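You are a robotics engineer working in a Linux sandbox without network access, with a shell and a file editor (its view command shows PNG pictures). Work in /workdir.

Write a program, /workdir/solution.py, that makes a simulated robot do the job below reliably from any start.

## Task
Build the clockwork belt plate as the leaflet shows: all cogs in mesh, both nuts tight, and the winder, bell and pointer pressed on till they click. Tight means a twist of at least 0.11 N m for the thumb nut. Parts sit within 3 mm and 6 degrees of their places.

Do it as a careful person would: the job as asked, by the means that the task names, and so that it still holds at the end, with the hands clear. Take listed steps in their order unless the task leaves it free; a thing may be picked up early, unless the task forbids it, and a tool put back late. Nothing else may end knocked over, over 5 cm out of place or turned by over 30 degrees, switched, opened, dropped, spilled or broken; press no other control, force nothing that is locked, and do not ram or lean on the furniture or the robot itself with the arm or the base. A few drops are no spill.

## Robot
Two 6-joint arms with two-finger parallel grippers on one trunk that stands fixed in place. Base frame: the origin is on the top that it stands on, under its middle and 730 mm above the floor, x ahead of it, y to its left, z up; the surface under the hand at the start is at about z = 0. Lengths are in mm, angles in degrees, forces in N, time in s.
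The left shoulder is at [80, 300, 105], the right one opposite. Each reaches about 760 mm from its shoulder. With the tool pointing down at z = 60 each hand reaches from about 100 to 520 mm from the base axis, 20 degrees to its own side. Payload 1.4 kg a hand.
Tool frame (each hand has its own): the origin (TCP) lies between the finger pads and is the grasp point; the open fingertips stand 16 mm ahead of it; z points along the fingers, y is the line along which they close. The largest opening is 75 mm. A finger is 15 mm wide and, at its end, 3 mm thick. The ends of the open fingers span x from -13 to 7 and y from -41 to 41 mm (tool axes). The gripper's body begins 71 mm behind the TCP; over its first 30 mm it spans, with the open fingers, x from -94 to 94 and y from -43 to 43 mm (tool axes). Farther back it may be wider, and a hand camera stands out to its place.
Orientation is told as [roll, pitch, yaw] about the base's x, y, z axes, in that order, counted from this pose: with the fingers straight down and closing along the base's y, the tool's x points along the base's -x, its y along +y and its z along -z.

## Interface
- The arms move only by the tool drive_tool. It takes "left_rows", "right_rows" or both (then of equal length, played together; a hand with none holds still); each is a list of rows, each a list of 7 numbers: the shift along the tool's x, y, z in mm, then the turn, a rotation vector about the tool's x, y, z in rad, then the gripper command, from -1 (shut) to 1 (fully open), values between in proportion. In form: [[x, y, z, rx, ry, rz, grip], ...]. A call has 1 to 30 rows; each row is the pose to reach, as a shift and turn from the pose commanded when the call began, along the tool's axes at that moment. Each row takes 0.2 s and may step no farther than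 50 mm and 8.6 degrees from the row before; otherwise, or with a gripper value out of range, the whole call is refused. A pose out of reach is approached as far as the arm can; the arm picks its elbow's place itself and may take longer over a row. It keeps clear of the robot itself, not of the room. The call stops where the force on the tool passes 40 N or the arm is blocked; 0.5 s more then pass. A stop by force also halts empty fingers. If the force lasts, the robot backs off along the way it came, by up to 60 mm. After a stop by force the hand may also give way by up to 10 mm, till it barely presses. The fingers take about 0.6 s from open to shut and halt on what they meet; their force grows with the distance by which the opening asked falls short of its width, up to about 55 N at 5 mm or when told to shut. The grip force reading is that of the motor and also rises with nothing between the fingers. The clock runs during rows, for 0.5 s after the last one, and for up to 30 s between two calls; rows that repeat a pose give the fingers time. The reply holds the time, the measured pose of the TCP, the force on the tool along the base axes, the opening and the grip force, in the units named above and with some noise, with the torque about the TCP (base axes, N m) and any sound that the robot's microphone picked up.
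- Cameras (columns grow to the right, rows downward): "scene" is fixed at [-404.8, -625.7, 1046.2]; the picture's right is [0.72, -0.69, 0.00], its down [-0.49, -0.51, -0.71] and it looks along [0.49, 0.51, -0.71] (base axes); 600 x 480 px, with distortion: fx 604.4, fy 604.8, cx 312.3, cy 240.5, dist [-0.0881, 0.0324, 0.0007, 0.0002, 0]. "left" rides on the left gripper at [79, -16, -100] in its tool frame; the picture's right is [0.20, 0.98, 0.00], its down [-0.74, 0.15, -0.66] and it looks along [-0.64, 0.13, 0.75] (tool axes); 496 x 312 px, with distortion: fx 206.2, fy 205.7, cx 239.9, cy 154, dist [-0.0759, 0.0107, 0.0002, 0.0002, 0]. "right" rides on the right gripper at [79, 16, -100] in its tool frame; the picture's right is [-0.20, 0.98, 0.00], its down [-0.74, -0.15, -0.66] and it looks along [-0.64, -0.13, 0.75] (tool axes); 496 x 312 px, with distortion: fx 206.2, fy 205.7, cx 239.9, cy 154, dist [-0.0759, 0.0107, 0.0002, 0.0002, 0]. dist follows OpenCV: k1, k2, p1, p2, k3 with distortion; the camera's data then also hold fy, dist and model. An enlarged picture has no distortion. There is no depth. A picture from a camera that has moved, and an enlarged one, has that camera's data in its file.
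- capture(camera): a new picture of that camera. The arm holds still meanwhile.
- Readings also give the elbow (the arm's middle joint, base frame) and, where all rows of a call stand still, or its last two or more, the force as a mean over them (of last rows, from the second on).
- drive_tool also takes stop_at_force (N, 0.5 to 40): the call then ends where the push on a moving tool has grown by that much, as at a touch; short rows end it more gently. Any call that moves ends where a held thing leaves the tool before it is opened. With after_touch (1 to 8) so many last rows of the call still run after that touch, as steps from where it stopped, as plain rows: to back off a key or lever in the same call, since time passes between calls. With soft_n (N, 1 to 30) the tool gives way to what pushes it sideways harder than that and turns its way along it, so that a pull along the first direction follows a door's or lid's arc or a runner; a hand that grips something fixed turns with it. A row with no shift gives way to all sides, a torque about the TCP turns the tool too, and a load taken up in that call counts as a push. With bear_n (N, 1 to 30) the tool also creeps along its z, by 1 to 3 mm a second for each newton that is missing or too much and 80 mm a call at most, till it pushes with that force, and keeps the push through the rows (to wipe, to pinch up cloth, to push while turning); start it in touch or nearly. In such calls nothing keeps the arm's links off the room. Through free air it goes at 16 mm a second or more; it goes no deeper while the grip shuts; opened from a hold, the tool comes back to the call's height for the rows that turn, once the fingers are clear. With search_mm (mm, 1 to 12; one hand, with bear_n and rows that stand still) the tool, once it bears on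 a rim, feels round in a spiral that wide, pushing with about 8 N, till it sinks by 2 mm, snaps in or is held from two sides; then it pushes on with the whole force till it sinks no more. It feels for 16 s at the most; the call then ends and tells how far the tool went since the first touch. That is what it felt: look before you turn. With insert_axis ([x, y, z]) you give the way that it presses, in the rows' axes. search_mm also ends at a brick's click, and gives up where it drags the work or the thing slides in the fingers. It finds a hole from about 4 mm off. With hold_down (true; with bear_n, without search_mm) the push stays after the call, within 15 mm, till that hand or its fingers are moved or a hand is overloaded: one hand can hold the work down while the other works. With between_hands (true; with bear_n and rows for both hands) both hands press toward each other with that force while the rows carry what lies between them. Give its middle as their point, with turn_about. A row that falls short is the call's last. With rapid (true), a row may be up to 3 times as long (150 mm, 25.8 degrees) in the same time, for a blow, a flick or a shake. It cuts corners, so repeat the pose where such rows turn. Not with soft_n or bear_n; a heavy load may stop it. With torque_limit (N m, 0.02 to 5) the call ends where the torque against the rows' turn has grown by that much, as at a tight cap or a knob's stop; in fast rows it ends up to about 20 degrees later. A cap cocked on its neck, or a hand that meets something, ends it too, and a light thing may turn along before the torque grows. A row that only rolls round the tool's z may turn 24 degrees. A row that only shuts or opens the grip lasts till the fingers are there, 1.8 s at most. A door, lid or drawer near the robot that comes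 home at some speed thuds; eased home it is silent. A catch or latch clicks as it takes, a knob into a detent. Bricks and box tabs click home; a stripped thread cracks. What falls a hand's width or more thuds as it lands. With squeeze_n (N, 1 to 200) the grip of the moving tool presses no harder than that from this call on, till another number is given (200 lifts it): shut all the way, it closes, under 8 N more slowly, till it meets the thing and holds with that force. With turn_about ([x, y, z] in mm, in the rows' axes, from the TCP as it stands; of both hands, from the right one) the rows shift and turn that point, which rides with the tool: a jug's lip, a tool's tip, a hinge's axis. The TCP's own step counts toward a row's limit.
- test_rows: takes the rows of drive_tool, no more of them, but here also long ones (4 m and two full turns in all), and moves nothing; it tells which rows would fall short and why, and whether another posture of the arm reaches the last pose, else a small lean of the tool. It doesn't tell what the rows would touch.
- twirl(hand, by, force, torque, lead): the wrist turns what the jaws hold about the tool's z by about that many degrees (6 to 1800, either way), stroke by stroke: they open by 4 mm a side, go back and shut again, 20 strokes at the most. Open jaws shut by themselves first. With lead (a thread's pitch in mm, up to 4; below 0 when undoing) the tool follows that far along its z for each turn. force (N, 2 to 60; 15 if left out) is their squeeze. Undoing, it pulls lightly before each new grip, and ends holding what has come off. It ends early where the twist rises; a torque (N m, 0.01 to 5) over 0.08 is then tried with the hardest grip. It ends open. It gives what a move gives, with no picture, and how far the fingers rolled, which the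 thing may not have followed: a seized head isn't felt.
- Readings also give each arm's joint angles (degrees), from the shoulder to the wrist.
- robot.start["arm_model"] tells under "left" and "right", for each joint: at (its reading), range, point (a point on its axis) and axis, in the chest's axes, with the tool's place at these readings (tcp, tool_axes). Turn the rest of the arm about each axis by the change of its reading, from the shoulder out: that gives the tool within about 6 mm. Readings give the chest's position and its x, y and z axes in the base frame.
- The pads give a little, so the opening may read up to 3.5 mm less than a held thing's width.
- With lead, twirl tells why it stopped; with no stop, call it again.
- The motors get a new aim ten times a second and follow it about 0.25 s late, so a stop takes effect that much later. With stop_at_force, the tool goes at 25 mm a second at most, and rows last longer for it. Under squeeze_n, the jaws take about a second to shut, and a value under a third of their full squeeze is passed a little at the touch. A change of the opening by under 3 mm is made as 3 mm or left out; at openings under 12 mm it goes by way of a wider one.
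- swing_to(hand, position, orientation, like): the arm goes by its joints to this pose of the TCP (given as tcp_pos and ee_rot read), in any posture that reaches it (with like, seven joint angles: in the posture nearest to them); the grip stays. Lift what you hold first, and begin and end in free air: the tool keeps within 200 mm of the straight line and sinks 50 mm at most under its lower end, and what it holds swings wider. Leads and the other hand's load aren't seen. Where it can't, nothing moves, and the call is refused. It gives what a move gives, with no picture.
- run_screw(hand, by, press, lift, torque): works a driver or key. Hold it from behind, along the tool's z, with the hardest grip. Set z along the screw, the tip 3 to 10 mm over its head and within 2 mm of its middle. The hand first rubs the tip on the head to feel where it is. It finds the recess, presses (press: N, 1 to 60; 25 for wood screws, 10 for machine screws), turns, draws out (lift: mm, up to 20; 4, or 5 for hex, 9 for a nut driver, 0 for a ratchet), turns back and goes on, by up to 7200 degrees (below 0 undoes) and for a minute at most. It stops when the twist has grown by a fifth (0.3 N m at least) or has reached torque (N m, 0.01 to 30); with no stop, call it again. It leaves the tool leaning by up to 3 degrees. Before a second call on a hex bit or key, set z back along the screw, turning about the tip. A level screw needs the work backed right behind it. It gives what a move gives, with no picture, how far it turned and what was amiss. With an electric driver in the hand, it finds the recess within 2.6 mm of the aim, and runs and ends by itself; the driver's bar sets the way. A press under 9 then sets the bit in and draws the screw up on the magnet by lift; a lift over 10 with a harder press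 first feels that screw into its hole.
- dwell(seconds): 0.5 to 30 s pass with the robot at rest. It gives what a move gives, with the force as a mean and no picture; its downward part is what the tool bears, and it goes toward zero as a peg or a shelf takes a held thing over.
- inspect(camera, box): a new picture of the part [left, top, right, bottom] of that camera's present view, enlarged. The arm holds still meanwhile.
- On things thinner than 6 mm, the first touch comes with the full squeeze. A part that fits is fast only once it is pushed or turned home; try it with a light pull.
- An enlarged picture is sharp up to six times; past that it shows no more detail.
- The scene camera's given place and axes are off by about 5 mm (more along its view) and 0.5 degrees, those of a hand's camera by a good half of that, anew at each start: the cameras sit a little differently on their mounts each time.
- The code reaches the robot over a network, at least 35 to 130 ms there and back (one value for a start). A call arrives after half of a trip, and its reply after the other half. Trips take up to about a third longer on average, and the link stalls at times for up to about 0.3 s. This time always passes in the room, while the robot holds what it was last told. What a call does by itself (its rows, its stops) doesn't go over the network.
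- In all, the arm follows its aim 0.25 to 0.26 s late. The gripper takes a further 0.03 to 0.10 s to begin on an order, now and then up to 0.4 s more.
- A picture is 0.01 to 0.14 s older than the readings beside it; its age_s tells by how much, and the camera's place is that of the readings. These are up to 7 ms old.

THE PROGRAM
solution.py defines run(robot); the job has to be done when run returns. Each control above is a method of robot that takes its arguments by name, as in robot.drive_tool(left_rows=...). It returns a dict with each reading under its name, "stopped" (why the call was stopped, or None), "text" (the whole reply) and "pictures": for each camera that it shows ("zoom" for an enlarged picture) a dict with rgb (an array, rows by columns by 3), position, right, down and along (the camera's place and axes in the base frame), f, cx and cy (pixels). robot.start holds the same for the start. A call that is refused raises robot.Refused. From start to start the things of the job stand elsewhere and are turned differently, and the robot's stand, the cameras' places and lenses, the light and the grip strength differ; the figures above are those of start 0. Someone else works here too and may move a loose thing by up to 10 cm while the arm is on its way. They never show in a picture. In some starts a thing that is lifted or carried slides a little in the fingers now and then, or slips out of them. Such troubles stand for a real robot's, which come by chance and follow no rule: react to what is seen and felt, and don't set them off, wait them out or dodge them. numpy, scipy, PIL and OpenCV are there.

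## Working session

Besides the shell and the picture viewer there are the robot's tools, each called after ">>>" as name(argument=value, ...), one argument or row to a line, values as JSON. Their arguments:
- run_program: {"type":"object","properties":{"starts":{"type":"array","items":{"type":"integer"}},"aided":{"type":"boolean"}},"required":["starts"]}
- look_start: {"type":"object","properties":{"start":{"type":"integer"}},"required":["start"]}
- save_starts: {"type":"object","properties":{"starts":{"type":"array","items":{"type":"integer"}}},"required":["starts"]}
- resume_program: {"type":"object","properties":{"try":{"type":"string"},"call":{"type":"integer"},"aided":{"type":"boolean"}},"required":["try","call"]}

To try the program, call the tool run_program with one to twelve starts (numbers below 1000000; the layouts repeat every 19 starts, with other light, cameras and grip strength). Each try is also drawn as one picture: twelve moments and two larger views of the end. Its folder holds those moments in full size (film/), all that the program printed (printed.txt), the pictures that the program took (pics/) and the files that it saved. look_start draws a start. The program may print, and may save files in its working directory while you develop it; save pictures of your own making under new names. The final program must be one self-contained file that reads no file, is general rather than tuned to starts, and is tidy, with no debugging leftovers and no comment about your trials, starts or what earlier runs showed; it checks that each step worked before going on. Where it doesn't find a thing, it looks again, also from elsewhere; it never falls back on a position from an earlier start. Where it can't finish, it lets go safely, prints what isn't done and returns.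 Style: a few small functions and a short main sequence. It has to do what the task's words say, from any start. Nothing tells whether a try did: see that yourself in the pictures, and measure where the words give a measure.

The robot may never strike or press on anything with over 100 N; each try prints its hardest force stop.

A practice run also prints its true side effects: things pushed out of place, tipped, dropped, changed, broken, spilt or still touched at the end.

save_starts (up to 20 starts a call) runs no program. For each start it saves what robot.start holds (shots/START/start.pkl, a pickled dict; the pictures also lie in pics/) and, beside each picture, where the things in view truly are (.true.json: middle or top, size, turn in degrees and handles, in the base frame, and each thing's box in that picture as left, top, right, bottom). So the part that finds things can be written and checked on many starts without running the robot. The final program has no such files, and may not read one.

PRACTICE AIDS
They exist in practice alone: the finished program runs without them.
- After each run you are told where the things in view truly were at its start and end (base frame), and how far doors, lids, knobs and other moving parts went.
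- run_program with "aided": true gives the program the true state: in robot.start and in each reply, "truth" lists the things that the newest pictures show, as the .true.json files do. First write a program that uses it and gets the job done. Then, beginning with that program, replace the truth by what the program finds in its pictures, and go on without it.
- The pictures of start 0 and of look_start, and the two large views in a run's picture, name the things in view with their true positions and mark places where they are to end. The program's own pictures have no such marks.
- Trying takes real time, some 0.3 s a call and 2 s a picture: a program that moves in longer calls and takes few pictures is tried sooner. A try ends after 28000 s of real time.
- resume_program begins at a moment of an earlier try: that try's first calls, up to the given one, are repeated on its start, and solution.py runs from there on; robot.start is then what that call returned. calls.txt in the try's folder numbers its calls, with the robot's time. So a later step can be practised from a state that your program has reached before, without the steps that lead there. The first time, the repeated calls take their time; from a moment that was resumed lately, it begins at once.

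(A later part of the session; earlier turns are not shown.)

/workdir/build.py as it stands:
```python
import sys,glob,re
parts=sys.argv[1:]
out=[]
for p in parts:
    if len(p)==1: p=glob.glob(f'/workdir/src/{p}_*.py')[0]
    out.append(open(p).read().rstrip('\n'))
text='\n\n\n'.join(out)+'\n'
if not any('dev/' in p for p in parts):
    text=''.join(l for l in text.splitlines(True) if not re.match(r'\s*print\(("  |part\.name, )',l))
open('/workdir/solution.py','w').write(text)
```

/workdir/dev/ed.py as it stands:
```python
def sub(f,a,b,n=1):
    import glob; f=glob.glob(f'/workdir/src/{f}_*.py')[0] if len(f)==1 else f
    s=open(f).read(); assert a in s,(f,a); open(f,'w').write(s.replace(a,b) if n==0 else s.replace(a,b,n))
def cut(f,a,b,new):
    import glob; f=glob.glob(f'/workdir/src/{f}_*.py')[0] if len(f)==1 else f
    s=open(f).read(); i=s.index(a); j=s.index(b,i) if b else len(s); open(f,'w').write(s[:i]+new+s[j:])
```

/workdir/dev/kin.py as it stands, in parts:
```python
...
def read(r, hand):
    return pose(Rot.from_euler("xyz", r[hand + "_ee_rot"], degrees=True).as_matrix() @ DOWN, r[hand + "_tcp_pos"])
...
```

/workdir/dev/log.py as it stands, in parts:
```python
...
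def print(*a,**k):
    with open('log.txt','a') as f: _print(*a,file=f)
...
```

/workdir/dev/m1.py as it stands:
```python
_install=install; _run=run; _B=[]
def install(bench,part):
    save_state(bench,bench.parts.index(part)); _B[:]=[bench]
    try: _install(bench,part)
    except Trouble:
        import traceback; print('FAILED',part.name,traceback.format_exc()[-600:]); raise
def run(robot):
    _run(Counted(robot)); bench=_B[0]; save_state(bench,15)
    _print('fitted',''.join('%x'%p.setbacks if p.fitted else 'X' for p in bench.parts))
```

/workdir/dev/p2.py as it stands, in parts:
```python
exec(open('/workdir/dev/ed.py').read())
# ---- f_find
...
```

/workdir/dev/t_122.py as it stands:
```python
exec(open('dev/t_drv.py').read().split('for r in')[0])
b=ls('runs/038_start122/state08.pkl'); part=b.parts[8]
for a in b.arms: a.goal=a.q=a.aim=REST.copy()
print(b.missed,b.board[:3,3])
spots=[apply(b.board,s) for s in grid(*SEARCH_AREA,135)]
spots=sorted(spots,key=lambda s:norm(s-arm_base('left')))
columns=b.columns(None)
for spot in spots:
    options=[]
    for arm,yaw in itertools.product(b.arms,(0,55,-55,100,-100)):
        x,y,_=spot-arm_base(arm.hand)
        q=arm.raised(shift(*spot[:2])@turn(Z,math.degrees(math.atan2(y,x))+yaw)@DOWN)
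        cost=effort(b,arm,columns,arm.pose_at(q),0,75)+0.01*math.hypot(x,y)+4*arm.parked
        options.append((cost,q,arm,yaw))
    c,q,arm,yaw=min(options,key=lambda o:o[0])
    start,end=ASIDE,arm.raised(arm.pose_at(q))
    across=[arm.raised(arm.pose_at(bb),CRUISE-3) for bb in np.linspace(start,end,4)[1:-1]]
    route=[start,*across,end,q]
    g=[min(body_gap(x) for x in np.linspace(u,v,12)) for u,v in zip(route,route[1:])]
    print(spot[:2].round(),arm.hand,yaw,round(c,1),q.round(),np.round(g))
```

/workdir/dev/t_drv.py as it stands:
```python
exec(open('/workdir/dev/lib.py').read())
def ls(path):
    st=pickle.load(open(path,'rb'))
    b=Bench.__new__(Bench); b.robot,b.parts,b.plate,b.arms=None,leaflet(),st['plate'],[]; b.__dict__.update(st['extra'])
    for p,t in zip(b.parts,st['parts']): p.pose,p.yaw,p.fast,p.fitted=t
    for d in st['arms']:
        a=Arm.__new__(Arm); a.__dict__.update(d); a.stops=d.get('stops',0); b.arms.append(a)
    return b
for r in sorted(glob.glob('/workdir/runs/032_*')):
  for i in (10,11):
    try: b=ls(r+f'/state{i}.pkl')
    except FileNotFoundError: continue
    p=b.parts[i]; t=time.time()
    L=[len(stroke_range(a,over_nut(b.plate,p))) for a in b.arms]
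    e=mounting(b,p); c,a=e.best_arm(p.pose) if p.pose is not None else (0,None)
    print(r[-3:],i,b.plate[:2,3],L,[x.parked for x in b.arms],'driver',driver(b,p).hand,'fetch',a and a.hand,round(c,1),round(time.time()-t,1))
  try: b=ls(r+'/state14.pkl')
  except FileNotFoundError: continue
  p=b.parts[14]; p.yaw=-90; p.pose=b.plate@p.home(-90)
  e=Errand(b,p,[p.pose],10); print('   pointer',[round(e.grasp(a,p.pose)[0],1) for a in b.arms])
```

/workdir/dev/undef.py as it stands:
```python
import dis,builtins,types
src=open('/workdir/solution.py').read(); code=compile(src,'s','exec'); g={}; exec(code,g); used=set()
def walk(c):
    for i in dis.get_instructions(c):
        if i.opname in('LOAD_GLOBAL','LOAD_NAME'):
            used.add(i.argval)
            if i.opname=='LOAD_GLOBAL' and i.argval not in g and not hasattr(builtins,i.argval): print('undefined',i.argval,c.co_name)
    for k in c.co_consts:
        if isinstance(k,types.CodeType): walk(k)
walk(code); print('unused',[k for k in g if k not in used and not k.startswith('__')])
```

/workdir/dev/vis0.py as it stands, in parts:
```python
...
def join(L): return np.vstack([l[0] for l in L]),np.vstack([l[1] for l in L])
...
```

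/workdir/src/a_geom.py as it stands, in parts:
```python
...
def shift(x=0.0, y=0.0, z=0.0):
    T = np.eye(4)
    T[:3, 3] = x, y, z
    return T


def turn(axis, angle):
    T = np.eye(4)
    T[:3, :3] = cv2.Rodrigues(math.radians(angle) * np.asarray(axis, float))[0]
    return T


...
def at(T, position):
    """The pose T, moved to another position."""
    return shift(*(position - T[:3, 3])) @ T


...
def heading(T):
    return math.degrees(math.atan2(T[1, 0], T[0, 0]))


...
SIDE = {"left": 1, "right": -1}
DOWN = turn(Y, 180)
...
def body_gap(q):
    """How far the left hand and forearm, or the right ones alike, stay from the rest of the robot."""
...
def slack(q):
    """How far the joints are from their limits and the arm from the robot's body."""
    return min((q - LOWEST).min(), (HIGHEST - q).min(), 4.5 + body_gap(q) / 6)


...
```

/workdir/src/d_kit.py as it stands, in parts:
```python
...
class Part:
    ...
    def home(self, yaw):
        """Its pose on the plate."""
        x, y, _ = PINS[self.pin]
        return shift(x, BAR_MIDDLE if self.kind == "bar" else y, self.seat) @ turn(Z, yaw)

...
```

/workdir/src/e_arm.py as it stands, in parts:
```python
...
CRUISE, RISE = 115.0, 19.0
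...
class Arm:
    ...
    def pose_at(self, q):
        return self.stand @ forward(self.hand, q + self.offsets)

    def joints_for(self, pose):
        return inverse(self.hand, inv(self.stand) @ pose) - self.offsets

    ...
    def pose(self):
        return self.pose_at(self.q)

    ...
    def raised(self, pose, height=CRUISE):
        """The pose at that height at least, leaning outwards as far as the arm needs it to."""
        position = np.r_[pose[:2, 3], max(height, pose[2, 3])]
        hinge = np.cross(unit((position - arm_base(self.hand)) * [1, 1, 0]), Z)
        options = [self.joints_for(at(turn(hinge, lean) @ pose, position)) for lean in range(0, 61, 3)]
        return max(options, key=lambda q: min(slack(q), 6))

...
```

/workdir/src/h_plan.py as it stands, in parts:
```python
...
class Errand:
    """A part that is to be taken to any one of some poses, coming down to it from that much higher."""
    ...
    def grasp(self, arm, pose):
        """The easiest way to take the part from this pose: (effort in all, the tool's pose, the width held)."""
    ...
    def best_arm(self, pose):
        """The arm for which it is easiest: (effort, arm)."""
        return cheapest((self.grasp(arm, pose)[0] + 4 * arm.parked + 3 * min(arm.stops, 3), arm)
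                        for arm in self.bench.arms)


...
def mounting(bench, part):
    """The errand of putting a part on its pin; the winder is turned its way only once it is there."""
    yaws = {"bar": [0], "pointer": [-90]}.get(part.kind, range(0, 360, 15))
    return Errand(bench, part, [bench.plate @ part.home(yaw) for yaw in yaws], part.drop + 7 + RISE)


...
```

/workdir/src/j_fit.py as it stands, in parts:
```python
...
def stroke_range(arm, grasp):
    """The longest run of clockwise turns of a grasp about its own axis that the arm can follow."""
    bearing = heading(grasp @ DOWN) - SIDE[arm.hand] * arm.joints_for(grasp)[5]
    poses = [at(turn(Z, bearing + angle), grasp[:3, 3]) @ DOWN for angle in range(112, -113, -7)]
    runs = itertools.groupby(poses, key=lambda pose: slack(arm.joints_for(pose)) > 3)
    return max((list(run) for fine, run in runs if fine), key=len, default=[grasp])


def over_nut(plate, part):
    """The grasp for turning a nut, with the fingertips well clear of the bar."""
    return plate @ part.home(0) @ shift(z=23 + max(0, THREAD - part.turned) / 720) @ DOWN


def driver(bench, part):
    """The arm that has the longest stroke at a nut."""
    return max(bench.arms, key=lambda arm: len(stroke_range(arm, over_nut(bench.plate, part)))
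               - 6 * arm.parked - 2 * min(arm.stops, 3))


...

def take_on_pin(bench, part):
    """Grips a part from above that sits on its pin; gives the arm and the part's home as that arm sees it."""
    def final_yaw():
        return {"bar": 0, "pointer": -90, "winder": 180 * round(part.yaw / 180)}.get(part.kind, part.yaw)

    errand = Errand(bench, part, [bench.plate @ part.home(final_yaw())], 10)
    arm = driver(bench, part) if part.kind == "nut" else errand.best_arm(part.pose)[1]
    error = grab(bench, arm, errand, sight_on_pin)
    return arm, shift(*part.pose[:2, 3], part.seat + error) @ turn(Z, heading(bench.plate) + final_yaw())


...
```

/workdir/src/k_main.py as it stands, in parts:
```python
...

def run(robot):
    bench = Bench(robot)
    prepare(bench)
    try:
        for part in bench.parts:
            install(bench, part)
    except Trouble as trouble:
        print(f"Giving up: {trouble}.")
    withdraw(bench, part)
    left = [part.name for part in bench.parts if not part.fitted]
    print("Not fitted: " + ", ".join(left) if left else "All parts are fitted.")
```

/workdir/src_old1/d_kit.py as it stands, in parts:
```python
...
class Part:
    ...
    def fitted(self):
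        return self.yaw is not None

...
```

```bash
cd /workdir; awk '/== step 11 /{f=1} /== step 12 /{f=0} f' runs/038_start134/log.txt | grep -v gap | cut -c1-150 | head -24; cat > dev/t_134.py <<'E'
exec(open('dev/t_drv.py').read().split('for r in')[0])
for r in sorted(glob.glob('runs/03[78]_*')):
  try: b=ls(r+'/state11.pkl')
  except FileNotFoundError: continue
  p=b.parts[11]
  L=[len(stroke_range(a,over_nut(b.plate,p))) for a in b.arms]
  st=[l.split() for l in open(r+'/log.txt').read().split('== step 11')[1].split('== step 12')[0].split('\n') if 'stroke' in l]
  print(r[-3:],int(r[-3:])%19,b.plate[:2,3].round(),L,[x.parked for x in b.arms],'driver',driver(b,p).hand,len(st),[round(float(s[2])-float(s[1])) for s in st[1:4]])
b=ls('runs/038_start134/state11.pkl'); p=b.parts[11]
for a in b.arms:
  g=over_nut(b.plate,p); bearing=heading(g@DOWN)-SIDE[a.hand]*a.joints_for(g)[5]
  for angle in range(112,-113,-14):
    q=a.joints_for(at(turn(Z,bearing+angle),g[:3,3])@DOWN); print(a.hand,angle,q.round(),round(slack(q),1),round(body_gap(q)))
E
python3 dev/t_134.py
```

```text
== step 11 thumb nut: call 526, 2201 s, sim 818
thumb nut [ 294.41 -275.54    8.73] right 11.84006807848718
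    v119_loose_thumb_nut 0.89 (array([ 285.61, -278.17,    6.57]), 1.2)
  loose [ 285.33 -278.2     6.49] -2.5123055280077153
    v120_held_thumb_nut 0.76 [ 1.27 -0.35 -0.79 -1.73  0.87  4.08]
    v121_held_thumb_nut 0.95 [-0.02 -0.73 -0.75 -0.89 -0.65 -1.54]
    v122_plate 0.70 [322.77  42.44  -2.93  -0.4    0.05   0.53] 559
  depth 6.12728493453757 5.633392581926941 [0.71 0.76]
    v123_held_thumb_nut 0.91 [-0.04 -0.22 -0.26 -0.28  0.13 -0.05]
    v124_plate 0.72 [323.07  43.54  -3.29  -0.47  -0.02   0.41] 491
  entry 5.002124099106392 5.568204959896171 0.5536389633922361 0.37063734879541255
    v125_plate 0.71 [326.22  44.28  -2.98  -0.27  -0.23   0.22] 482
    v126_pin_thumb_nut 0.89 [ 0.34 -0.81  4.95 -0.53 -1.5  -1.52]
  check 0.893175 5.810912883802015 0.38948343057307366 1.5946632747579548 -76.67228251263307
    v127_plate 0.69 [325.42  41.45  -3.34  -0.47   0.05  -0.17] 482
    v128_pin_thumb_nut 0.86 [ 0.41 -1.01  3.65 -0.53 -0.79 -0.18]
  check 0.8568426 4.993173413023285 0.5778474047438081 0.9469114940854033 -76.8455216599244
  stroke 95.24732478381381 110.89304447770037 15.645719693886562 0.02 False
    v129_plate 0.55 [324.97  43.95  -1.96  -0.26   0.24  -0.72] 905
  stroke 35.39457421073209 108.9370767666146 89.18822224976907 0.01 False
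    v130_plate 0.61 [325.5   43.82  -2.17  -0.48   0.09  -0.95] 907
  stroke 35.12238389402869 108.81535783898889 162.88119619472928 0.05 False
    v131_plate 0.60 [325.38  44.29  -1.99  -0.43   0.11  -1.02] 915
  stroke 41.58604243524244 108.62563525082685 229.92078901031368 0.04 False
112 17 [316.  47.] [13, 33] [np.False_, np.True_] driver right 12 [211, 210, 211]
113 18 [312.  99.] [33, 33] [np.False_, np.True_] driver left 13 [211, 211, 211]
114 0 [323.  55.] [33, 7] [np.False_, np.True_] driver left 12 [-211, -211, -211]
115 1 [319.  40.] [13, 11] [np.False_, np.True_] driver left 24 [-77, -211, -212]
117 3 [319. 150.] [33, 1] [np.False_, np.True_] driver left 11 [-210, -210, -209]
118 4 [322.  41.] [14, 33] [np.False_, np.True_] driver right 11 [211, 211, 212]
119 5 [319. 143.] [33, 1] [np.False_, np.True_] driver left 11 [-209, -209, -209]
120 6 [325. -55.] [1, 33] [np.False_, np.True_] driver right 11 [208, 209, 208]
128 14 [302. 105.] [33, 12] [np.False_, np.True_] driver left 0 []
129 15 [308. -59.] [1, 33] [np.False_, np.True_] driver right 11 [208, 208, 208]
130 16 [316.  49.] [12, 33] [np.False_, np.True_] driver right 12 [211, 210, 210]
121 7 [273. 201.] [33, 1] [np.False_, np.True_] driver left 11 [-206, -206, -206]
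123 9 [337. 153.] [33, 1] [np.False_, np.True_] driver left 11 [-209, -209, -209]
124 10 [316. 151.] [33, 1] [np.False_, np.True_] driver left 11 [-209, -209, -209]
125 11 [334.  51.] [9, 33] [np.False_, np.True_] driver right 11 [210, 210, 210]
126 12 [322.  47.] [14, 33] [np.False_, np.True_] driver right 12 [210, 211, 210]
127 13 [ 306. -149.] [1, 33] [np.True_, np.False_] driver right 11 [206, 206, 207]
134 1 [327.  40.] [13, 11] [np.False_, np.True_] driver left 42 [74, 74, 67]
135 2 [318. 242.] [33, 1] [np.False_, np.True_] driver left 11 [-207, -207, -207]
147 14 [314.  99.] [33, 10] [np.False_, np.True_] driver left 11 [-211, -211, -211]
148 15 [310. -36.] [1, 33] [np.False_, np.True_] driver right 11 [208, 208, 208]
149 16 [317.  41.] [11, 33] [np.False_, np.True_] driver right 11 [210, 211, 211]
left 112 [ 42.  32.  74.  73.  90. 111.] 7.5 152
left 98 [42. 34. 70. 75. 90. 96.] 13.1 148
left 84 [42. 37. 66. 77. 90. 82.] 11.4 144
left 70 [43. 40. 61. 79. 90. 69.] 9.4 142
left 56 [43. 43. 56. 81. 90. 55.] 7.4 141
left 42 [44. 46. 51. 83. 90. 42.] 5.5 141
left 28 [45. 48. 47. 84. 90. 29.] 3.7 137
left 14 [46. 50. 44. 86. 90. 16.] 2.4 117
left 0 [48. 50. 43. 86. 90.  4.] 1.8 104
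left -14 [49. 50. 43. 86. 90. -9.] 2.0 102
left -28 [ 50.  49.  46.  85.  90. -22.] 3.0 110
left -42 [ 51.  47.  49.  83.  90. -35.] 4.6 126
left -56 [ 52.  44.  54.  81.  90. -48.] 6.5 148
left -70 [ 53.  41.  58.  79.  90. -61.] 8.5 149
left -84 [ 54.  38.  63.  77.  90. -74.] 10.5 145
left -98 [ 54.  36.  68.  76.  90. -88.] 12.4 142
left -112 [  54.   33.   73.   74.   90. -102.] 14.0 142
right 112 [  48.   30.   76.   77.   88. -102.] 10.6 163
right 98 [ 48.  33.  72.  79.  88. -88.] 9.1 164
right 84 [ 48.  36.  67.  81.  88. -75.] 7.4 168
right 70 [ 47.  39.  63.  82.  88. -61.] 5.6 168
right 56 [ 46.  41.  58.  84.  88. -48.] 3.9 142
right 42 [ 45.  43.  55.  86.  88. -35.] 2.3 120
right 28 [ 44.  45.  52.  87.  88. -22.] 1.1 104
right 14 [ 43.  46.  50.  88.  88. -10.] 0.4 97
right 0 [41. 46. 50. 88. 88.  3.] 0.4 100
right -14 [40. 45. 52. 87. 88. 16.] 1.0 112
right -28 [39. 44. 54. 86. 88. 29.] 2.2 131
right -42 [38. 41. 58. 84. 88. 42.] 3.7 139
right -56 [37. 39. 62. 83. 88. 55.] 5.4 139
right -70 [36. 36. 67. 81. 88. 68.] 7.2 140
right -84 [36. 33. 71. 79. 88. 82.] 8.9 141
right -98 [36. 31. 76. 78. 88. 96.] 10.4 144
right -112 [ 36.  28.  79.  76.  88. 110.] 7.8 148
```

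```bash
cd /workdir; awk '/== step 12 /{f=1} /== step 13 /{f=0} f' runs/038_start149/log.txt | cut -c1-250 | head -12; cat > dev/t_149.py <<'E'
exec(open('dev/t_drv.py').read().split('for r in')[0])
b=ls('runs/038_start149/state12.pkl'); part=b.parts[12]
print(part.pose[:3,3],[a.parked for a in b.arms],b.arms[1].goal)
e=mounting(b,part); c,arm=e.best_arm(part.pose); print(c,arm.hand)
_,g,w=e.grasp(arm,part.pose); q=arm.raised(g,g[2,3]+35)
start,end=arm.raised(arm.pose_at(arm.goal)),arm.raised(arm.pose_at(q))
across=[arm.raised(arm.pose_at(bb),CRUISE-3) for bb in np.linspace(start,end,4)[1:-1]]
route=[start,*across,end,q]
for u,v in zip(route,route[1:]): print(v.round(),[round(body_gap(x)) for x in np.linspace(u,v,6)])
E
python3 dev/t_149.py; awk '/== step 2 /{f=1} /== step 3 /{f=0} f' runs/038_start125/log.txt | grep -v gap| cut -c1-150 | head -30
```

```text
== step 12 butterfly winder: call 656, 2879 s, sim 1003
butterfly winder [ 293.62 -306.67   17.52] right 28.503179062090428
    ! 657 drive_tool None ["right hand out of reach, approached as far as the arm can: row 17 (row 17: the arm would meet the robot's body; short by 22.0 mm and 0.0 degrees)"]
Setback: the right arm stopped: out of reach.
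butterfly winder [ 293.62 -306.67   17.52] right 32.29011908341597
    v137_loose_butterfly_winder 0.81 (array([ 287.21, -307.99,   16.25]), 101.2)
  loose [ 287.21 -307.99   16.25] -1.124887016457965
   gap [[-1.1  -1.12 -0.35]] [-0.31  0.52 -0.28  0.44 -0.09 -0.43] [ -1.72   0.97 127.17  52.6   89.06   5.79]
   gap [[-2.28  0.58 -0.25]] [ 0.09  0.24 -0.02  0.46 -0.01  0.18] [ -1.72   0.97 127.17  52.6   89.06   5.79]
   gap [[-0.48  1.09 -0.5 ]] [ 0.19  0.32 -0.12  0.16 -0.08  0.17] [ -1.72   0.97 127.17  52.6   89.06   5.79]
   gap [[-0.91 -0.36 -0.47]] [-0.02  0.26 -0.06  0.19  0.12  0.07] [ -1.72   0.97 127.17  52.6   89.06   5.79]
    v138_held_butterfly_winder 0.61 [ 2.    0.27 -0.79 -0.62 -2.43  3.02]
[ 293.62 -306.67   17.52] [np.True_, np.False_] [ 45.55  40.42  56.73  84.79  88.65 -20.45]
28.503179062090428 right
[ 31.   8.  88.  68.  90. -11.] [124, 128, 132, 133, 133, 131]
[ 16. -18. 114.  56.  92.  -2.] [131, 128, 123, 116, 107, 96]
[  2. -44. 140.  44.  93.   8.] [96, 84, 71, 56, 40, 24]
[  2. -45. 153.  32.  93.   8.] [24, 18, 13, 8, 4, 0]
== step 2 copper double cog: call 128, 602 s, sim 219
copper double cog [227.06 319.65   8.56] left 3.103929260375995
    v032_loose_copper_double_cog 0.75 (array([227.19, 324.39,   0.93]), 0.4)
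    v033_loose_single_copper_cog 0.85 (array([227.38, 324.55,  10.57]), 0.7)
Setback: the copper double cog is not where it was.
copper double cog [ 265.22 -180.29    9.78] right 8.134481242257646
    v034_loose_copper_double_cog 0.00 None
    v035_loose_single_copper_cog 0.00 None
Setback: the copper double cog is not where it was.
    v036_plate 0.79 [335.4   52.73  -0.19   0.01  -0.    -0.38] 1133
    scene copper double cog 0.92 (array([ 273.93, -228.55,    9.44]), 0.6)
    scene copper double cog 0.90 (array([227.06, 319.65,   8.56]), 1.3)
copper double cog [227.06 319.65   8.56] left 8.284502323058884
    v037_loose_copper_double_cog 0.68 (array([226.09, 326.  ,   1.07]), 0.8)
    v038_loose_single_copper_cog 0.81 (array([226.28, 325.78,  10.82]), 0.5)
Setback: the copper double cog is not where it was.
copper double cog [ 275.4  -231.09    9.72] right 9.424193724165645
    v039_loose_copper_double_cog 0.91 (array([ 270.52, -229.9 ,    8.73]), 0.7)
    v040_loose_single_copper_cog 0.79 (array([ 270.66, -229.78,   18.61]), 0.7)
  loose [ 270.56 -229.82    8.69] -0.3066963505183704
    v041_held_copper_double_cog 0.88 [ 0.98  0.55  0.11  0.29 -0.17 -2.14]
    v042_held_copper_double_cog 0.73 [-0.11 -0.23  0.26  0.07 -0.12  0.06]
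    v043_plate 0.77 [334.88  53.67   1.48   0.19   0.12  -0.19] 495
  depth 8.951152684411888 10.15879235151926 [-0.03 -0.3 ]
    v044_held_copper_double_cog 0.77 [-0.08 -0.17  0.15 -0.01  0.03  0.01]
    v045_plate 0.75 [335.36  54.09   0.99   0.14  -0.13  -0.35] 486
  entry 10.358114165361883 9.678931608470599 0.3362584522277574 0.36003762783102977
  seat 0 4.109876857574612 [2.0, 2.5, 2.7]
  seat 0.2 3.0497866747888125 [2.0, 2.0, 0.2]
  seat -0.2 4.380425527943295 [2.5, 2.7, 3.0]
```

```bash
cd /workdir; cat > /tmp/e.py <<'E'
exec(open('dev/ed.py').read())
sub('j','slack(arm.joints_for(pose)) > 3)','slack(arm.joints_for(pose)) > 1.2)')
sub('j','''def take_on_pin(bench, part):
    """Grips a part from above that sits on its pin; gives the arm and the part's home as that arm sees it."""
    def final_yaw():
        return {"bar": 0, "pointer": -90, "winder": 180 * round(part.yaw / 180)}.get(part.kind, part.yaw)

    errand = Errand(bench, part, [bench.plate @ part.home(final_yaw())], 10)
''','''def final_yaw(part):
    """The way that a part on its pin is to point."""
    return {"bar": 0, "pointer": -90, "winder": 180 * round(part.yaw / 180)}.get(part.kind, part.yaw)


def take_on_pin(bench, part):
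    """Grips a part from above that sits on its pin; gives the arm and the part's home as that arm sees it."""
    errand = Errand(bench, part, [bench.plate @ part.home(final_yaw(part))], 10)
''')
sub('j','heading(bench.plate) + final_yaw())','heading(bench.plate) + final_yaw(part))')
sub('k','''def run(robot):''','''def report(parts):
    for part in parts:
        if not part.fitted:
            print(f"Not done: the {part.name} is not fitted.")
        elif abs(part.yaw - final_yaw(part)) > 6:
            print(f"Not done: the {part.name} seems to sit askew.")
    print(f"{sum(part.fitted for part in parts)} of {len(parts)} parts are fitted.")


def run(robot):''')
sub('k','''    left = [part.name for part in bench.parts if not part.fitted]
    print("Not fitted: " + ", ".join(left) if left else "All parts are fitted.")''','''    report(bench.parts)''')
E
python3 /tmp/e.py; tail -25 src/k_main.py; python3 dev/t_134.py | head -24 | grep -E "^(115|134|118|112)"; python3 dev/t_122.py | head -3
cat > dev/t_rep.py <<'E'
exec(open('dev/t_drv.py').read().split('for r in')[0])
for s in 122,124,127: report(ls(f'runs/038_start{s}/state15.pkl').parts)
b=ls('runs/038_start122/state08.pkl'); p=b.parts[8]; p.pose=shift(106,-113,0)
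print(mounting(b,p).best_arm(p.pose))
E
python3 dev/t_rep.py
```

```text
        free_hands(bench, part)
    for arm in bench.arms:
        with contextlib.suppress(Trouble, bench.robot.Refused):
            arm.park()


def report(parts):
    for part in parts:
        if not part.fitted:
            print(f"Not done: the {part.name} is not fitted.")
        elif abs(part.yaw - final_yaw(part)) > 6:
            print(f"Not done: the {part.name} seems to sit askew.")
    print(f"{sum(part.fitted for part in parts)} of {len(parts)} parts are fitted.")


def run(robot):
    bench = Bench(robot)
    prepare(bench)
    try:
        for part in bench.parts:
            install(bench, part)
    except Trouble as trouble:
        print(f"Giving up: {trouble}.")
    withdraw(bench, part)
    report(bench.parts)
112 17 [316.  47.] [17, 33] [np.False_, np.True_] driver right 12 [211, 210, 211]
115 1 [319.  40.] [33, 14] [np.False_, np.True_] driver left 24 [-77, -211, -212]
118 4 [322.  41.] [33, 33] [np.False_, np.True_] driver left 11 [211, 211, 212]
134 1 [327.  40.] [33, 14] [np.False_, np.True_] driver left 42 [74, 74, 67]
[] [331.6   52.92   0.  ]
[107. 252.] left 0 inf [ 49. -38. 132.  87.  89.   6.] [ 83.  36. -26. -26.]
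[107. 386.] left 0 16.3 [-65. -31. 129.  82.  89.  -1.] [88. 45. -5. -5.]
Not done: the black pillar is not fitted.
Not done: the bridge bar is not fitted.
Not done: the thumb nut is not fitted.
Not done: the thumb nut is not fitted.
Not done: the butterfly winder is not fitted.
Not done: the silver bell is not fitted.
Not done: the red pointer is not fitted.
8 of 15 parts are fitted.
Not done: the red pointer seems to sit askew.
15 of 15 parts are fitted.
15 of 15 parts are fitted.
(np.float64(10.113577003123192), <Arm object at 0x7effd74cd8c0>)
```

```bash
cd /workdir; cat > /tmp/e.py <<'E'
exec(open('dev/ed.py').read())
sub('j','''    """The arm that has the longest stroke at a nut."""
    return max(bench.arms, key=lambda arm: len(stroke_range(arm, over_nut(bench.plate, part)))
               - 6 * arm.parked - 2 * min(arm.stops, 3))
''','''    """The arm that has the longest and easiest stroke at a nut."""
    def merit(arm):
        poses = stroke_range(arm, over_nut(bench.plate, part))
        return sum(min(slack(arm.joints_for(pose)) - 2, 1) for pose in poses) - 3 * arm.parked - 2 * min(arm.stops, 3)

    return max(bench.arms, key=merit)
''')
E
python3 /tmp/e.py; cat > dev/t_134.py <<'E'
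exec(open('dev/t_drv.py').read().split('for r in')[0])
for r in sorted(glob.glob('runs/03[278]_*')):
 for i in 10,11:
  try: b=ls(r+f'/state{i}.pkl')
  except FileNotFoundError: continue
  p=b.parts[i]
  R=[stroke_range(a,over_nut(b.plate,p)) for a in b.arms]
  S=[[slack(a.joints_for(x)) for x in rr] for a,rr in zip(b.arms,R)]
  if min(map(len,R))>10: print(r[-3:],i,int(r[-3:])%19,b.plate[:2,3].round(),[len(x) for x in R],np.round([min(s) for s in S],1),np.round([sum(min(x-2,1) for x in s) for s in S]),[int(x.parked) for x in b.arms],'driver',driver(b,p).hand)
E
python3 dev/t_134.py
```

```text
103 11 8 [323.  48.] [14, 33] [1.6 2.8] [12. 33.] [0, 1] driver right
106 11 11 [313.  47.] [12, 33] [1.3 8.1] [10. 33.] [0, 1] driver right
107 11 12 [328.  53.] [33, 33] [1.9 7.7] [28. 33.] [0, 1] driver right
109 11 14 [315.  90.] [33, 11] [4.8 1.3] [33.  9.] [0, 1] driver left
110 10 15 [316. -49.] [33, 11] [8.  1.6] [33. 10.] [1, 0] driver left
111 11 16 [327.  46.] [13, 33] [1.5 8. ] [11. 33.] [0, 1] driver right
112 11 17 [316.  47.] [17, 33] [1.3 5.8] [13. 33.] [0, 1] driver right
113 11 18 [312.  99.] [33, 33] [8.1 3.7] [33 33] [0, 1] driver left
115 11 1 [319.  40.] [33, 14] [1.6 1.5] [26. 12.] [0, 1] driver left
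118 11 4 [322.  41.] [33, 33] [2.1 3.4] [29. 33.] [0, 1] driver right
128 11 14 [302. 105.] [33, 14] [6.3 1.2] [33. 11.] [0, 1] driver left
129 10 15 [313. -56.] [33, 11] [8.  1.8] [33. 10.] [1, 0] driver left
130 11 16 [316.  49.] [14, 33] [1.8 8. ] [12. 33.] [0, 1] driver right
126 11 12 [322.  47.] [33, 33] [2.5 7.9] [31. 33.] [0, 1] driver left
134 11 1 [327.  40.] [33, 14] [1.8 1.6] [28. 12.] [0, 1] driver left
147 11 14 [314.  99.] [33, 12] [5.5 1.5] [33. 10.] [0, 1] driver left
148 10 15 [310. -32.] [33, 11] [8.  1.5] [33.  9.] [1, 0] driver left
149 11 16 [317.  41.] [13, 33] [2. 8.] [12. 33.] [0, 1] driver right
```

```bash
cd /workdir; rm -rf src_old9; cp -r src src_old9; python3 build.py src/*.py dev/log.py dev/m1.py; python3 dev/undef.py
```

```text
unused ['load_state', 'truth']
```

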